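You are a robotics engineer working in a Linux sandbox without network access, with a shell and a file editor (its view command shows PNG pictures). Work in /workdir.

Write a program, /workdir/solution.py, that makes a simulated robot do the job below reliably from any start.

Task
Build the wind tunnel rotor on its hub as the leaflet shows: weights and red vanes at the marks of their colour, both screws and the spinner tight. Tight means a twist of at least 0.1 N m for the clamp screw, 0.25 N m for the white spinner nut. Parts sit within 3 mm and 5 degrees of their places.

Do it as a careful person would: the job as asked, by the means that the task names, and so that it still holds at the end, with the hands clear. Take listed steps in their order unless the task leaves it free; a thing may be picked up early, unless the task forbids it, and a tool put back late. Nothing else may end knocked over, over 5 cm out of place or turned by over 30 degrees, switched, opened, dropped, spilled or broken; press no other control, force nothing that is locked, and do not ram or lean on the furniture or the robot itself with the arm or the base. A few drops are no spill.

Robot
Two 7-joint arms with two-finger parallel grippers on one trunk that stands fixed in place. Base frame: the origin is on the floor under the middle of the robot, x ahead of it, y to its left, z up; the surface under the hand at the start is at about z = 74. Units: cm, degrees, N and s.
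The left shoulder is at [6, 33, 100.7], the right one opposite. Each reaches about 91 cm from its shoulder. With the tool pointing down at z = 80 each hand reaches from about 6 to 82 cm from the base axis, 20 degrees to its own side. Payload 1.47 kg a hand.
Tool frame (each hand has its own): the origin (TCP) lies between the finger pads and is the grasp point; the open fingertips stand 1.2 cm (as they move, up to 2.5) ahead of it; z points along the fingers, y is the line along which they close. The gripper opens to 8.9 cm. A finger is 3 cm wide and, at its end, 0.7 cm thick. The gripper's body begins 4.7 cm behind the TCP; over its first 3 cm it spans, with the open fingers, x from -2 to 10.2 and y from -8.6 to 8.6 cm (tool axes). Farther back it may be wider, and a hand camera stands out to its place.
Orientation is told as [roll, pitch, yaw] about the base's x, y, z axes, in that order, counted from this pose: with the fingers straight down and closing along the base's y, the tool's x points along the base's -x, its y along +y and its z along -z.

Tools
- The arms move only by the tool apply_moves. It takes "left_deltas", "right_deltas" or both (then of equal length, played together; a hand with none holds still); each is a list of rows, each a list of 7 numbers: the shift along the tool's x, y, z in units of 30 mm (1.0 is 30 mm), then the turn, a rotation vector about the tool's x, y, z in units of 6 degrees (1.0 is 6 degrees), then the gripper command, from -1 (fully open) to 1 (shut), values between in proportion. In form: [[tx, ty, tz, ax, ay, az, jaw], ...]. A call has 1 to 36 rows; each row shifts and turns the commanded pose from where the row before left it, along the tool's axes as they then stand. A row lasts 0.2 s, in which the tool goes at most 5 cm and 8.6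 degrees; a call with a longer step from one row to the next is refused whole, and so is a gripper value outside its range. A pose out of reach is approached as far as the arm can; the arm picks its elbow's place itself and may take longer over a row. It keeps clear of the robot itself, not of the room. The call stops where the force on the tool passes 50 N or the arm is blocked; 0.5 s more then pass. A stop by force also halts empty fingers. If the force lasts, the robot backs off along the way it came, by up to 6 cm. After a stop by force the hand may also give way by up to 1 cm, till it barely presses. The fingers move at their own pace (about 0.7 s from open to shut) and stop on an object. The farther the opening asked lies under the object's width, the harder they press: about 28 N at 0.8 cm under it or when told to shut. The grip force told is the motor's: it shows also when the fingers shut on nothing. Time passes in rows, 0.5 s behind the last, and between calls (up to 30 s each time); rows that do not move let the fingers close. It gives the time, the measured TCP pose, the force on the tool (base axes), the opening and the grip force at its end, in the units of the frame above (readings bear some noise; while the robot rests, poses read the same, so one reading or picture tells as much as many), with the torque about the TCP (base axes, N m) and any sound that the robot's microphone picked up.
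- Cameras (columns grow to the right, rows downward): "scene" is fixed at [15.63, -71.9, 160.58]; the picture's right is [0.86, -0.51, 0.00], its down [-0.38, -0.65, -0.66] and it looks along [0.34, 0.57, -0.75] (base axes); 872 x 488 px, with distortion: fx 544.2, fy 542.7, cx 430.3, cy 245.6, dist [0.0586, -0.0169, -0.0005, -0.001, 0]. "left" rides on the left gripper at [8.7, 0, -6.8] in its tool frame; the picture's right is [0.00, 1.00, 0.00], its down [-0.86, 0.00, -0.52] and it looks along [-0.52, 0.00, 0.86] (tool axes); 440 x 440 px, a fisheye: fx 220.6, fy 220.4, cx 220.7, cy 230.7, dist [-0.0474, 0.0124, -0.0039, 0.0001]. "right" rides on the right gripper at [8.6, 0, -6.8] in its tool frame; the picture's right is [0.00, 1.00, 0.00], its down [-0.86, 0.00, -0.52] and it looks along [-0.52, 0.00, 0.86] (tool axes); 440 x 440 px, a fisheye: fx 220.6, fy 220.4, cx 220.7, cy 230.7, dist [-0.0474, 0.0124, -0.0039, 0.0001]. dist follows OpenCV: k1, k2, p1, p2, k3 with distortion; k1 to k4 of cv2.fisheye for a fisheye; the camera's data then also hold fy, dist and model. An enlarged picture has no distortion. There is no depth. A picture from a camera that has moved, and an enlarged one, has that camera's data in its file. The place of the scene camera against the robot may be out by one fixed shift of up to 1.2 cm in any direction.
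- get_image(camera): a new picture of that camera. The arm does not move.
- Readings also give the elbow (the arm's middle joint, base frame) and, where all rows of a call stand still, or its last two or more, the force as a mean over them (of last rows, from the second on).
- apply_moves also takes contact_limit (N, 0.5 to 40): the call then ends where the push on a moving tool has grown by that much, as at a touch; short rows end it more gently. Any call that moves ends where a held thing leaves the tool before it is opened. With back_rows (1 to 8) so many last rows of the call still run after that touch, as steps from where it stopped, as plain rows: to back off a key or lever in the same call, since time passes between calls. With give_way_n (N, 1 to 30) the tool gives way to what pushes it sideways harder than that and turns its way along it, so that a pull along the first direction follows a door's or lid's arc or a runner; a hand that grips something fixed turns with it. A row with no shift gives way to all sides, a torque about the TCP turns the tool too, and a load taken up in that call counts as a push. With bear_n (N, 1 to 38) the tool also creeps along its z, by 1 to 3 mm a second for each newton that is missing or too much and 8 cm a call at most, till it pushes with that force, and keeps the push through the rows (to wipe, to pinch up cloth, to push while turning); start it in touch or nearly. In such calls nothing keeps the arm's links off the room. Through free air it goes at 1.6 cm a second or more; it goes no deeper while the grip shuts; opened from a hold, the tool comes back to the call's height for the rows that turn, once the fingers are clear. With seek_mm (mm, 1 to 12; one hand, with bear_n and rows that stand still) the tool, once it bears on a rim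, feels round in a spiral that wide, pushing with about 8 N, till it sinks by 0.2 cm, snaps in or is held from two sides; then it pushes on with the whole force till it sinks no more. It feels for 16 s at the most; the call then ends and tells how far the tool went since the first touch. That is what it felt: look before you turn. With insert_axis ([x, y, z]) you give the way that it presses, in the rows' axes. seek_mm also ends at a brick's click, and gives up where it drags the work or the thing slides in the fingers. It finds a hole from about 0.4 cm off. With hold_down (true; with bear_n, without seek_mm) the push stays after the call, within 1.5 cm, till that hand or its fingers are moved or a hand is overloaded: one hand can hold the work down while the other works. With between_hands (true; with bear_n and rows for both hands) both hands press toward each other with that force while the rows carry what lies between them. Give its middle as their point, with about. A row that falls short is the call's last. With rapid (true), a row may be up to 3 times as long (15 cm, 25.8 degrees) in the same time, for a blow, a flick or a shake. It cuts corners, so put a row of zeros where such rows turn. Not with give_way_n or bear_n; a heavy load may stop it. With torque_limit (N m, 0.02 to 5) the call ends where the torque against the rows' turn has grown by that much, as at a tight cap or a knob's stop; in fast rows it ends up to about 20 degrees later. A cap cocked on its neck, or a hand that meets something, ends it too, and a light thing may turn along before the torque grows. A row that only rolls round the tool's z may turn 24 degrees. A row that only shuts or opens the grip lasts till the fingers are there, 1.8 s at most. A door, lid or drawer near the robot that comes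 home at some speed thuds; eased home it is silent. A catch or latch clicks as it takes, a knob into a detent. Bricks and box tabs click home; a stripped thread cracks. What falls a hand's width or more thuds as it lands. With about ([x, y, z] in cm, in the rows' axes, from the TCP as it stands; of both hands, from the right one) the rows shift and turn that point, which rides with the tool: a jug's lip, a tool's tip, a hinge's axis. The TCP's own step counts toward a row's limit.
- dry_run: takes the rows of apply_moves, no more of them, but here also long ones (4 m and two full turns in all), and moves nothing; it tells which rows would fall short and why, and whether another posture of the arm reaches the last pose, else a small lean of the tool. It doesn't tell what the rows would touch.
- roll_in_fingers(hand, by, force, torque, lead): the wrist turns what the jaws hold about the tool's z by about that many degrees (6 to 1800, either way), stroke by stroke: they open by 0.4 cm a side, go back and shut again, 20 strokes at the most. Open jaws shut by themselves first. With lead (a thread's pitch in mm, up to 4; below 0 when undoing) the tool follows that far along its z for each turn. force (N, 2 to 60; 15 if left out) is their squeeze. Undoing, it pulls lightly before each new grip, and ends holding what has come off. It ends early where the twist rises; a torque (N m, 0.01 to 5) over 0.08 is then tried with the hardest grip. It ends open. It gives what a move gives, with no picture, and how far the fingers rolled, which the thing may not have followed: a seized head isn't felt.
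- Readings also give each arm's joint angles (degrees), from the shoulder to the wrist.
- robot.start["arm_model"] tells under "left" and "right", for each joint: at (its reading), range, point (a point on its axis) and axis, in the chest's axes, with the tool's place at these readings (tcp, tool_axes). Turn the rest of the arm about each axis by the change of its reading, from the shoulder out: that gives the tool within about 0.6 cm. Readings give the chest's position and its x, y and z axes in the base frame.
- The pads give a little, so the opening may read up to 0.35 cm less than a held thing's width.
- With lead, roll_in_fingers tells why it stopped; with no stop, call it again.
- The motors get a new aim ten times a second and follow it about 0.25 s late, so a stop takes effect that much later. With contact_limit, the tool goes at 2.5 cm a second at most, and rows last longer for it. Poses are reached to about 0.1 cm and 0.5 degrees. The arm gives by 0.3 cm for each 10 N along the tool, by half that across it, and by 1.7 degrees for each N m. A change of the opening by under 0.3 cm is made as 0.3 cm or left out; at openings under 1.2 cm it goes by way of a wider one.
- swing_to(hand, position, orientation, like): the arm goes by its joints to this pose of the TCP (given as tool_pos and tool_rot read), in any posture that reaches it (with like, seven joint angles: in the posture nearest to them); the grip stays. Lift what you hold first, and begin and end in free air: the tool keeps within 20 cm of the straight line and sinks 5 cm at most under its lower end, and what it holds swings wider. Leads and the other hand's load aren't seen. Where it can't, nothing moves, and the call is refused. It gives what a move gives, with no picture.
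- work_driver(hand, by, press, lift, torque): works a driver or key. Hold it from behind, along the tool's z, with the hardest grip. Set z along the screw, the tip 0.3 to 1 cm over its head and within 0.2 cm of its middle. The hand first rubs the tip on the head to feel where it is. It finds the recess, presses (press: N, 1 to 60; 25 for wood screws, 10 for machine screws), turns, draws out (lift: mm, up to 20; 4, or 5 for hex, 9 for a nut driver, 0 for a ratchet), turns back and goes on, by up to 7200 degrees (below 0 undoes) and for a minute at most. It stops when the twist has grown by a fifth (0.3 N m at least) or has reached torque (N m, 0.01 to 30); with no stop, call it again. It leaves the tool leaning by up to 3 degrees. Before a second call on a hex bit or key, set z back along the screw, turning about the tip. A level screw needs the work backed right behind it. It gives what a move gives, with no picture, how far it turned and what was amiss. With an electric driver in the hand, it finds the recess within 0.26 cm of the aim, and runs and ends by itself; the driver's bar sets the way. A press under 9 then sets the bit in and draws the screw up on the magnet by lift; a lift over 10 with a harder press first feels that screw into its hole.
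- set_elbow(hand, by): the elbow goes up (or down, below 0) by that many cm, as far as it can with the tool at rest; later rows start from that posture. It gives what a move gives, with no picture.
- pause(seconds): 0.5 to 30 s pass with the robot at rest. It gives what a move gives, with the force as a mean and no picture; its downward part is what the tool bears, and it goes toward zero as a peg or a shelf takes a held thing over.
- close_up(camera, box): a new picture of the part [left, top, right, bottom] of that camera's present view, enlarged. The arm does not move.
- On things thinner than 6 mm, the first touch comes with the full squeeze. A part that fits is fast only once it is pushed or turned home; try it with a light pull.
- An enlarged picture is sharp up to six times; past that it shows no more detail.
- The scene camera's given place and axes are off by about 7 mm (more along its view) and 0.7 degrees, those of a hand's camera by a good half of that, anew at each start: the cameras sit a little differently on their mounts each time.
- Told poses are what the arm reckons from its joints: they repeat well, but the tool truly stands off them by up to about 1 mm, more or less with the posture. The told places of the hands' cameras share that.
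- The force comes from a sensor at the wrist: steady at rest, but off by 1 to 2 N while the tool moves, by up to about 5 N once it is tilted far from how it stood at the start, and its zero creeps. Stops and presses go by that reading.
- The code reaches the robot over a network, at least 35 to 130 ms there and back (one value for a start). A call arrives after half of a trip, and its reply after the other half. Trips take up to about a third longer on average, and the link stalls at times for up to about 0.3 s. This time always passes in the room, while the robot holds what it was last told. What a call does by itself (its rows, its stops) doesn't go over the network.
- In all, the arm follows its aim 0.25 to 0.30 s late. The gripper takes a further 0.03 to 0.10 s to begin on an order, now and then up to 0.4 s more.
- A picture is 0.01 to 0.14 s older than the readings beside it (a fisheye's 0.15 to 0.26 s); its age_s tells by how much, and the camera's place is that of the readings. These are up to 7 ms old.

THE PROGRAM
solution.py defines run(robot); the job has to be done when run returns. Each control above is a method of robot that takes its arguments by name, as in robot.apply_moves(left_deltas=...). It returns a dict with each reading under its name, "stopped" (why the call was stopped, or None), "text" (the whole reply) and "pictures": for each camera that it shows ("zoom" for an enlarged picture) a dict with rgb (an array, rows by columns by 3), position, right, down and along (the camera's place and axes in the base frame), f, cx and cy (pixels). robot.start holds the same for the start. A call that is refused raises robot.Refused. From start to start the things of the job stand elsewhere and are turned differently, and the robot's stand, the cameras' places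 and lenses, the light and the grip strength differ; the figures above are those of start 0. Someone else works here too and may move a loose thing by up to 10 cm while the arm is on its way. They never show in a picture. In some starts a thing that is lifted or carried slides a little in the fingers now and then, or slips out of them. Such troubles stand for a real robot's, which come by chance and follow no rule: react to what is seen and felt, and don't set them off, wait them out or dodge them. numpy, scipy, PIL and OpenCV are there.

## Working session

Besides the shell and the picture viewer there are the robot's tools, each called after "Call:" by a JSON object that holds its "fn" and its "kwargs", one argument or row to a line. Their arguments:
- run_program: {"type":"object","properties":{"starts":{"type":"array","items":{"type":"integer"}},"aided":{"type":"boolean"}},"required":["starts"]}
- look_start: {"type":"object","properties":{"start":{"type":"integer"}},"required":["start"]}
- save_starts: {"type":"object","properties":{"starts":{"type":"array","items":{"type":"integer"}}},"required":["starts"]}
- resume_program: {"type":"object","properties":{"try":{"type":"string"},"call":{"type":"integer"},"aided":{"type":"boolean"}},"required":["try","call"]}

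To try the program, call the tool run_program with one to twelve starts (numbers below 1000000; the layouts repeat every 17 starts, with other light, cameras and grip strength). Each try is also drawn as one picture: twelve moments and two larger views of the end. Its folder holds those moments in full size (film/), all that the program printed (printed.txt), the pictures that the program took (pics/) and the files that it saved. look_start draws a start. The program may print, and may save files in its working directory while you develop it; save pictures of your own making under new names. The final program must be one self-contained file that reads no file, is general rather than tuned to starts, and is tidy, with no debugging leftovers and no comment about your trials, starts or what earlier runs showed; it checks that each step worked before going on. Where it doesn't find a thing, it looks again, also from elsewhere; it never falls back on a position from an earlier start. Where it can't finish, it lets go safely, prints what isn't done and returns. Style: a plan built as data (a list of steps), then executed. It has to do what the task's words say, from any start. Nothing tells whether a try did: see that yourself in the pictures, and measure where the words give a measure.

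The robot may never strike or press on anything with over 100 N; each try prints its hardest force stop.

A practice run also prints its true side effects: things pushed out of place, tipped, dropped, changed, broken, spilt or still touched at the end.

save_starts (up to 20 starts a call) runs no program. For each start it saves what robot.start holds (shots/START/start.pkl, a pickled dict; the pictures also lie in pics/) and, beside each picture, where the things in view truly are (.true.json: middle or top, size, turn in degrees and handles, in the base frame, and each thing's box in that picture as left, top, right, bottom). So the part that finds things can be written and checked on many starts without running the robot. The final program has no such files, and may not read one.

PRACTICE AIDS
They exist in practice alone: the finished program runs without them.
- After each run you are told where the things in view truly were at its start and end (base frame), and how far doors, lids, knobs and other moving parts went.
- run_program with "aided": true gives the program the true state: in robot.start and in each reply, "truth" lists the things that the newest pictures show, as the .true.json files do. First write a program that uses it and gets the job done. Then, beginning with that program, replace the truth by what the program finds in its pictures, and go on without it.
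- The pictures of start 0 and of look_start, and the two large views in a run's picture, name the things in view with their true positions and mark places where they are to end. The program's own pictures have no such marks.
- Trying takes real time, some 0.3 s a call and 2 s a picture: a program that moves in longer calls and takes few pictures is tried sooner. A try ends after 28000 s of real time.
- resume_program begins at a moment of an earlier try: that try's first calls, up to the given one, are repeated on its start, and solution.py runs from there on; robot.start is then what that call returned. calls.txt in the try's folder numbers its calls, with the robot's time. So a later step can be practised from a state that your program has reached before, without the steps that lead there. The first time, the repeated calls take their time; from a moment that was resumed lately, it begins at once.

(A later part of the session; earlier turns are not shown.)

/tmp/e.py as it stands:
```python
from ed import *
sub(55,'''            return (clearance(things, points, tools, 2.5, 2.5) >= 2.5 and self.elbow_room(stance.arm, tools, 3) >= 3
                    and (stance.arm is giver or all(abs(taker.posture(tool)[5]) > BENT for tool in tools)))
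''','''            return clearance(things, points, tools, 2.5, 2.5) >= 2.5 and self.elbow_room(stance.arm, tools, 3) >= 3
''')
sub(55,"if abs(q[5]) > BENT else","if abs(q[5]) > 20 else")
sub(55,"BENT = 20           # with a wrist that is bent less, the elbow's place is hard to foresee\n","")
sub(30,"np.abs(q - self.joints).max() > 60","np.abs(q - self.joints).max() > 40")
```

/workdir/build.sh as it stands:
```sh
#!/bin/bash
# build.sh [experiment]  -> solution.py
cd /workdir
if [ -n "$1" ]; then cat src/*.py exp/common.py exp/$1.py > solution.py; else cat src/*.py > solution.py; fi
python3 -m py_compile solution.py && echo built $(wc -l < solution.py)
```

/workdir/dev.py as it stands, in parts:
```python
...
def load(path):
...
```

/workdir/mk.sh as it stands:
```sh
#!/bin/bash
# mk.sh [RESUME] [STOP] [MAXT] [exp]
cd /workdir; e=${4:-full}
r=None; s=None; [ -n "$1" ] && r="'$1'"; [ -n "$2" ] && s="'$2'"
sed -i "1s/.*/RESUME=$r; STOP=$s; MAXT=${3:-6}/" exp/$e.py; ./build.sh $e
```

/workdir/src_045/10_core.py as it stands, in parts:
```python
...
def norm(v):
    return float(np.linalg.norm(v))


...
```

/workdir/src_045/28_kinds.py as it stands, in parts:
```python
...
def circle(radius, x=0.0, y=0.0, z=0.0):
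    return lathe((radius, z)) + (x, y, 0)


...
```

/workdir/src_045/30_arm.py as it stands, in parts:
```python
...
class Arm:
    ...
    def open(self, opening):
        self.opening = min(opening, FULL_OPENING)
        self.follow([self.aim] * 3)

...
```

View /workdir/v/a.png

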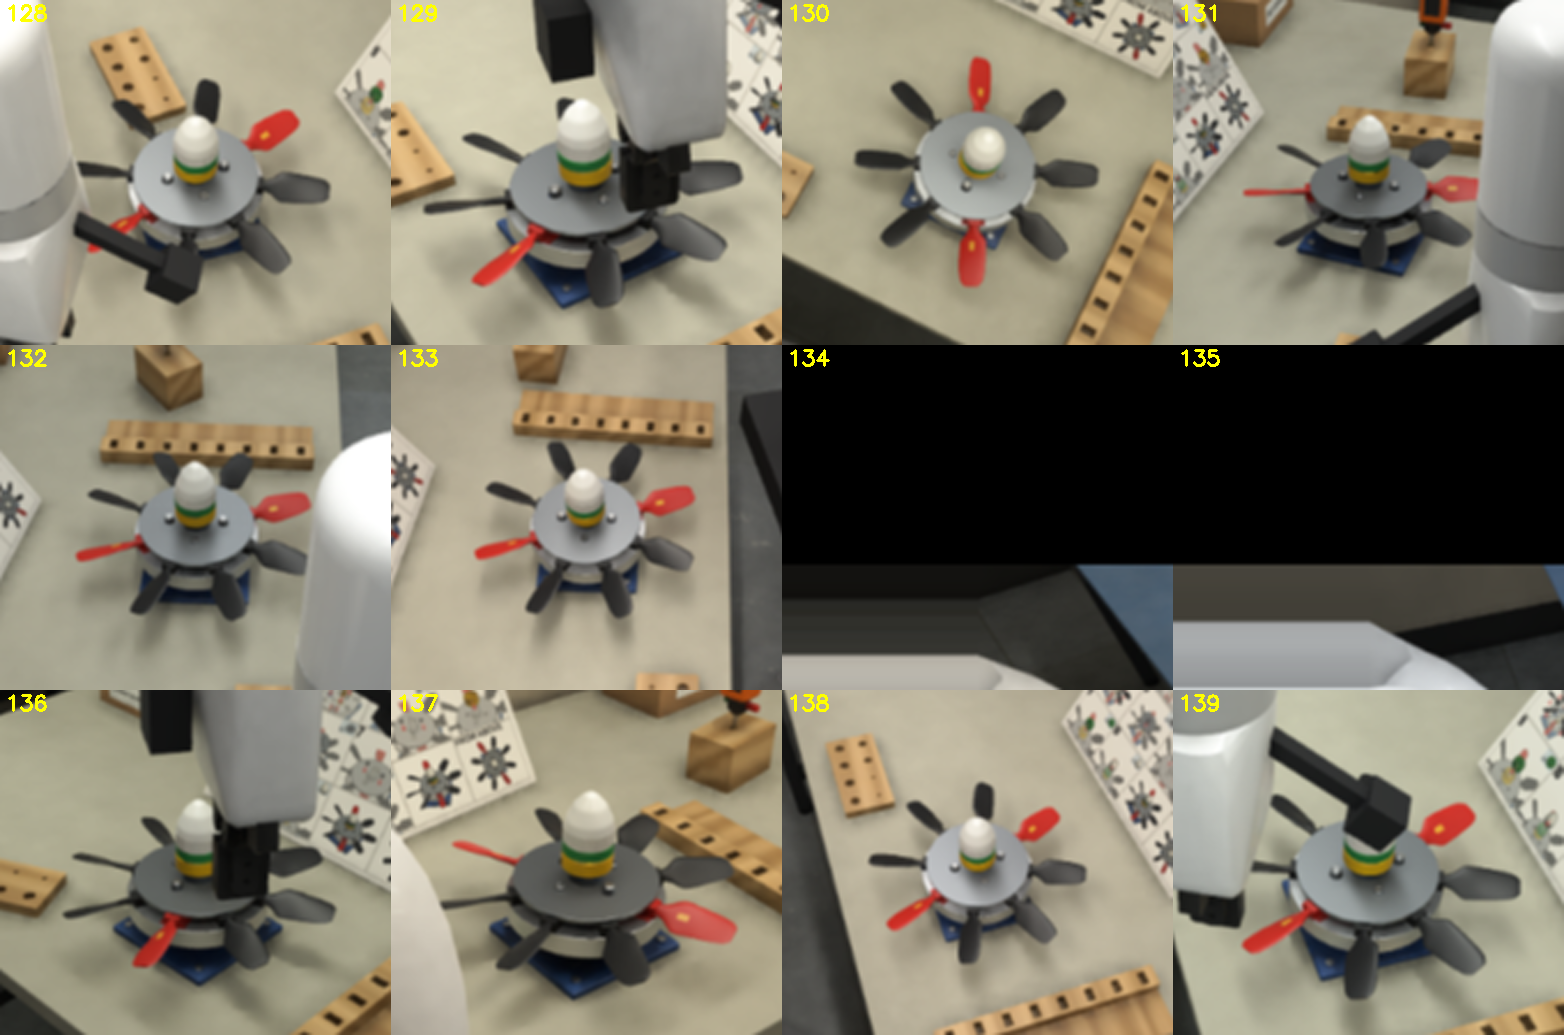

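```bash
cd /workdir && python3 -c "
import cv2,numpy as np
a=[cv2.imread(f'runs/046_start{s}/film.png')[400:] for s in (134,135)]
cv2.imwrite('v/a.png',np.vstack(a))"
```

```text
(no output)
```

View /workdir/v/a.png

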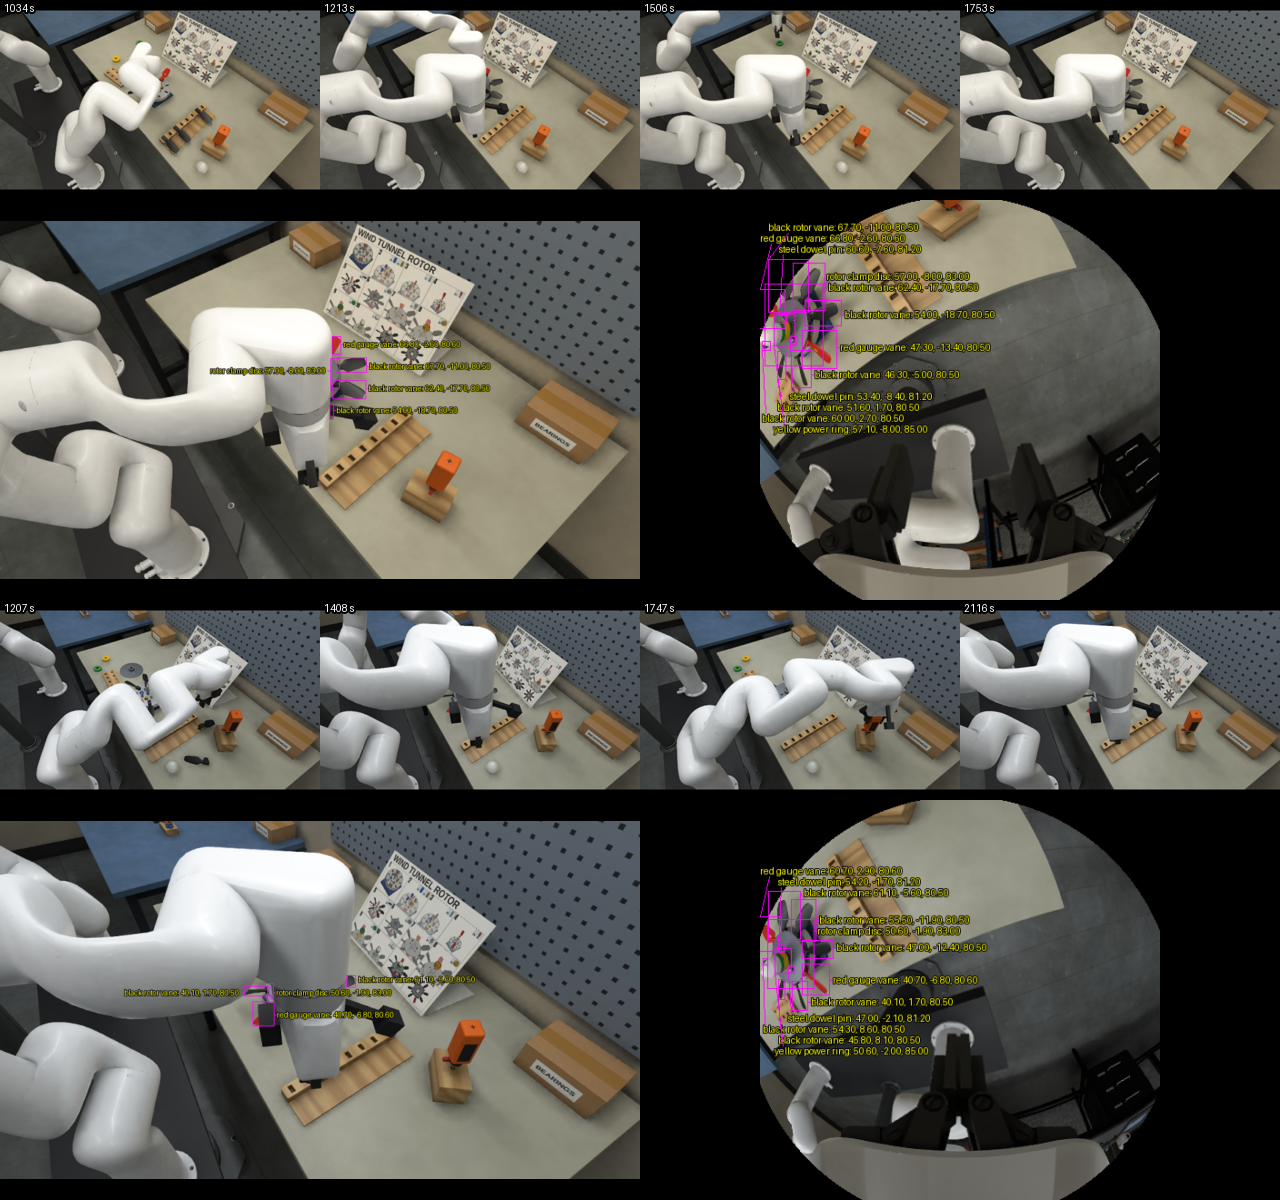

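```bash
cd /workdir && cat zp.py; ls runs/046_start131/pics | grep png | tr '\n' ' ' | cut -c1-1500; echo; cat runs/046_start131/pics/$(ls runs/046_start131/pics | grep zoom.json | head -1)
```

```text
# zp.py RUN from_call to_call [cols] [size]: the zoom pictures of a stripped run
import sys,glob,json,cv2,numpy as np
run,a,b=sys.argv[1],int(sys.argv[2]),int(sys.argv[3]); cols=int(sys.argv[4]) if len(sys.argv)>4 else 6; S=int(sys.argv[5]) if len(sys.argv)>5 else 210
calls=[int(l.split()[0]) for l in open(f'runs/{run}/calls.txt') if 'close_up' in l]
fs=sorted(glob.glob(f'runs/{run}/pics/*_zoom.png'),key=lambda f:int(f.split('/')[-1].split('_')[0])); print(len(calls),len(fs))
ims=[]
for c,f in zip(calls[-len(fs):],fs):
    if a<=c<=b:
        j=json.load(open(f[:-3]+'json')); im=cv2.resize(cv2.imread(f),(S,S),interpolation=cv2.INTER_AREA)
        cv2.putText(im,f"{c} "+' '.join('%.0f'%x for x in j['position']),(2,12),0,.42,(255,0,255),1); ims.append(im)
while len(ims)%cols: ims.append(ims[0]*0)
cv2.imwrite('v/a.png',np.vstack([np.hstack(ims[i:i+cols]) for i in range(0,len(ims),cols)]))
000_left.png 000_right.png 000_scene.png 012_zoom.png 016_zoom.png 019_zoom.png 024_zoom.png 029_zoom.png 033_zoom.png 036_zoom.png 042_zoom.png 045_zoom.png 049_zoom.png 053_zoom.png 056_zoom.png 060_zoom.png 063_zoom.png 067_zoom.png 070_zoom.png 074_zoom.png 081_zoom.png 085_zoom.png 088_zoom.png 092_zoom.png 098_zoom.png 103_zoom.png 106_zoom.png 111_zoom.png 114_zoom.png 118_zoom.png 121_zoom.png 127_zoom.png 132_zoom.png 137_zoom.png 140_zoom.png 143_zoom.png 146_zoom.png 150_zoom.png 153_zoom.png 156_zoom.png 159_zoom.png 163_zoom.png 166_zoom.png 169_zoom.png 172_zoom.png 176_zoom.png 179_zoom.png 182_zoom.png 187_zoom.png 189_zoom.png 194_zoom.png 204_zoom.png 206_zoom.png 212_zoom.png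 222_zoom.png 224_zoom.png 229_zoom.png 240_zoom.png 243_zoom.png 248_zoom.png 258_zoom.png 260_zoom.png 265_zoom.png 308_zoom.png 310_zoom.png 315_zoom.png 356_zoom.png 358_zoom.png 362_zoom.png 375_zoom.png 377_zoom.png 381_zoom.png 396_zoom.png 399_zoom.png 402_zoom.png 405_zoom.png 408_zoom.png 411_zoom.png 414_zoom.png 416_zoom.png 424_zoom.png 426_zoom.png 433_zoom.png 434_zoom.png 443_zoom.png 444_zoom.png 453_zoom.png 465_zoom.png 468_zoom.png 472_zoom.png 482_zoom.png 485_zoom.png 495_zoom.png 497_zoom.png 501_zoom.png 515_zoom.png 517_zoom.png 521_zoom.png 534_zoom.png 536_zoom.png 540_zoom.png 556_zoom.png 559_zoom.png 562_zoom.png 565_zoom.png 567_zoom.png 573_zoom.png 574_zoom.png 583_zoom.png 584_zoom.png 592_zoom.png 604_zoom.png 607_zoom.png 610_zoom.png 615_zoom.png 617

{"position": [53.45, -62.46, 129.96], "right": [-0.5277, -0.8494, 0.0038], "down": [-0.816, 0.5082, 0.2752], "along": [-0.2356, 0.1421, -0.9614], "f": 276.5, "cx": 220.3, "cy": 318.5, "age_s": 0.205}
```

```bash
cd /workdir && cat > marks.py <<'E'
# top view of the bare hub from the survey, with the true end places of weights and red vanes drawn in
import glob,json,cv2,numpy as np
T={128:((49.4,-11.3),[(52.2,-13.6),(47.1,-14.2)],[(51.6,-8.6),(46.6,-9.1)],[(39.7,-16.7),(59.1,-6.0)]),
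129:((50.0,-12.1),[(52.4,-14.9),(47.3,-14.5)],[(47.7,-9.4),(52.8,-9.8)],[(39.5,-15.4),(60.7,-8.7)]),
130:((46.9,-5.9),[(49.2,-8.7),(44.1,-8.2)],[(44.7,-3.2),(49.7,-3.6)],[(36.3,-9.1),(57.6,-2.8)]),
131:((52.0,-27.9),[],[(50.1,-24.8),(55.1,-25.9)],[(41.1,-29.8),(63.0,-25.8)]),
132:((56.4,-9.0),[(59.4,-11.1),(54.4,-12.0)],[(53.5,-6.9),(58.5,-6.0)],[(47.1,-15.0),(65.8,-3.0)]),
133:((48.6,-19.2),[(50.4,-22.3),(45.5,-21.0)],[(46.8,-16.1),(51.7,-17.4)],[(37.6,-20.7),(59.6,-17.7)]),
134:((57.0,-8.0),[(59.9,-10.2),(54.8,-10.8)],[(54.2,-5.8),(59.2,-5.2)],[(47.3,-13.4),(66.8,-2.6)]),
135:((50.6,-1.9),[(53.3,-4.3),(48.2,-4.6)],[(48.0,0.5),(53.1,0.7)],[(40.7,-6.8),(60.7,2.9)]),
136:((54.5,-6.2),[(57.5,-8.0),(52.6,-9.3)],[(51.4,-4.3),(56.3,-3.2)],[(45.6,-12.9),(63.3,0.4)]),
137:((56.4,-15.5),[(59.4,-17.4),(54.5,-18.6)],[(53.3,-13.7),(58.3,-12.5)],[(47.4,-22.1),(65.4,-9.1)]),
138:((56.9,6.6),[(59.7,4.4),(54.7,3.8)],[(54.0,8.8),(59.0,9.5)],[(47.3,1.0),(66.4,12.3)]),
139:((51.0,-15.8),[(53.8,-18.0),(48.7,-18.7)],[(48.1,-13.7),(53.1,-13.0)],[(60.5,-10.2),(41.4,-21.5)])}
tiles=[];N=340;R=8.5
for s,(c,br,bl,red) in T.items():
    best=None
    for f in sorted(glob.glob(f'runs/046_start{s}/pics/*_zoom.json')):
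        if int(f.split('/')[-1][:3])>195: continue
        j=json.load(open(f)); P=np.array(j['position']); A=np.array([j['right'],j['down'],j['along']])
        im=cv2.imread(f[:-4]+'png'); h,w=im.shape[:2]
        pr=lambda X:(lambda q:(q[...,0]/q[...,2]*j['f']+j['cx'],q[...,1]/q[...,2]*j['f']+j['cy']))((X-P)@A.T)
        u,v=pr(np.array([[c[0]+6.5*np.cos(a),c[1]+6.5*np.sin(a),80.6] for a in np.arange(8)*np.pi/4]))
        if u.min()<0 or v.min()<0 or u.max()>w or v.max()>h: continue
        d=np.array([*c,80.6])-P; sc=np.ptp(u)*np.ptp(v)*(d[2]/np.linalg.norm(d))**8
        if not best or sc>best[0]:
            g=np.linspace(-R,R,N); X,Y=np.meshgrid(g,-g); U,V=pr(np.dstack([X+c[0],Y+c[1],X*0+80.6]))
            best=(sc,cv2.remap(im,U.astype('f4'),V.astype('f4'),cv2.INTER_LINEAR))
    t=best[1]; px=lambda p,k=1:(int(N/2+(p[0]-c[0])*k*N/2/R),int(N/2-(p[1]-c[1])*k*N/2/R))
    for p in br: cv2.circle(t,px(p),5,(0,200,255),-1)
    for p in bl: cv2.circle(t,px(p),5,(255,120,0),-1)
    for p in red: cv2.circle(t,px(p,.72),5,(0,0,255),-1)
    cv2.putText(t,str(s),(5,20),0,.7,(0,255,255),2); tiles.append(t)
cv2.imwrite('v/a.png',np.vstack([np.hstack(tiles[i:i+4]) for i in range(0,12,4)]))
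E
python3 marks.py
```

```text
(no output)
```

View /workdir/v/a.png

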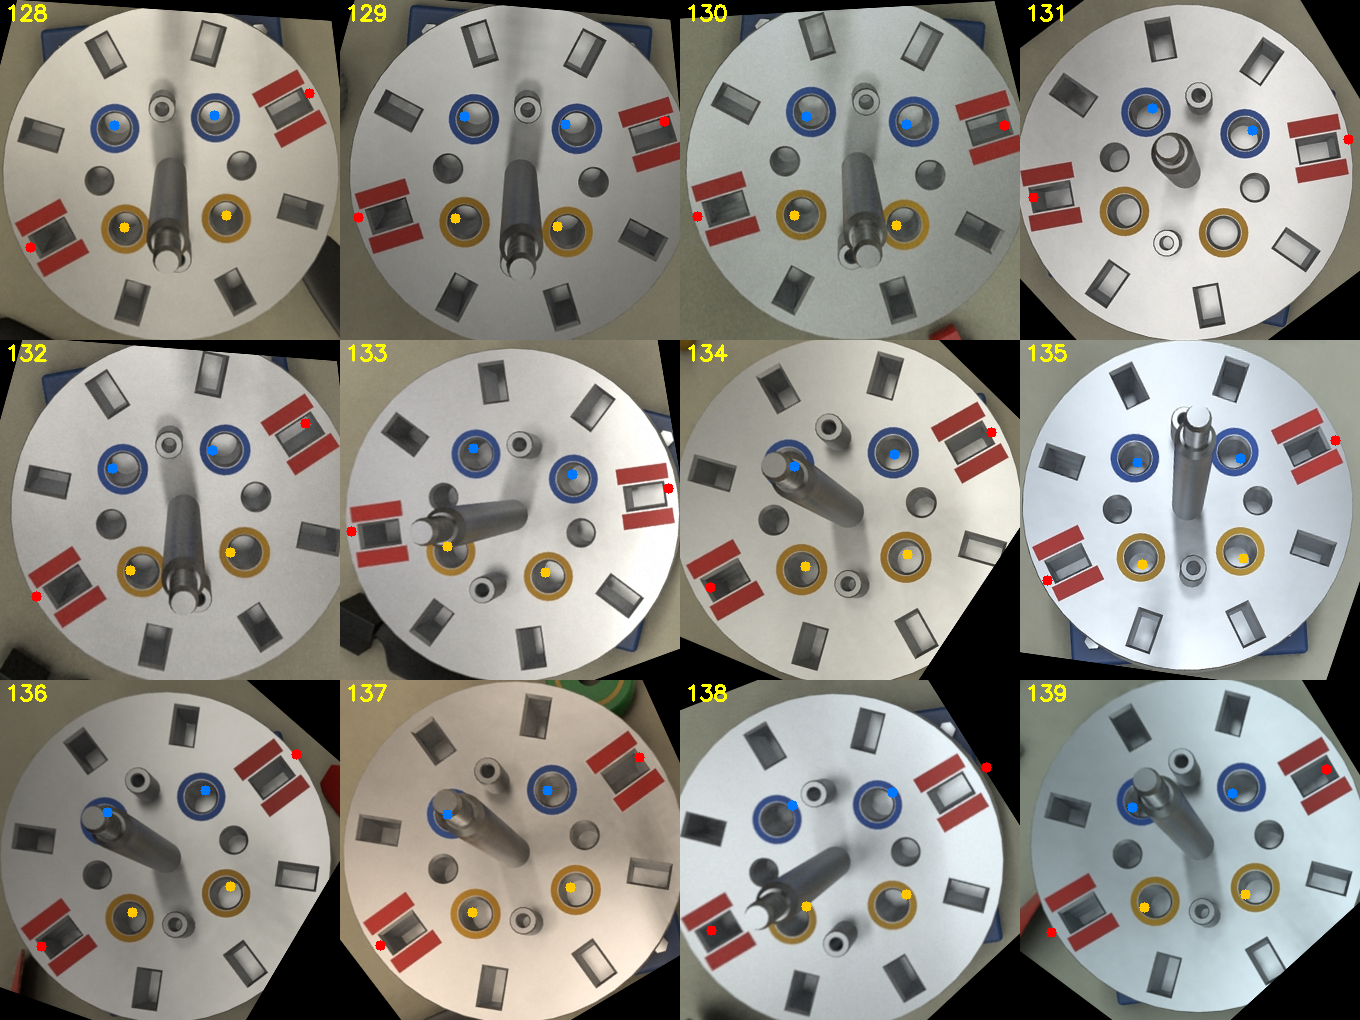

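```bash
cd /workdir
./mk.sh "" "" 14 && wc -l solution.py
```

```text
built 2632
2632 solution.py
```

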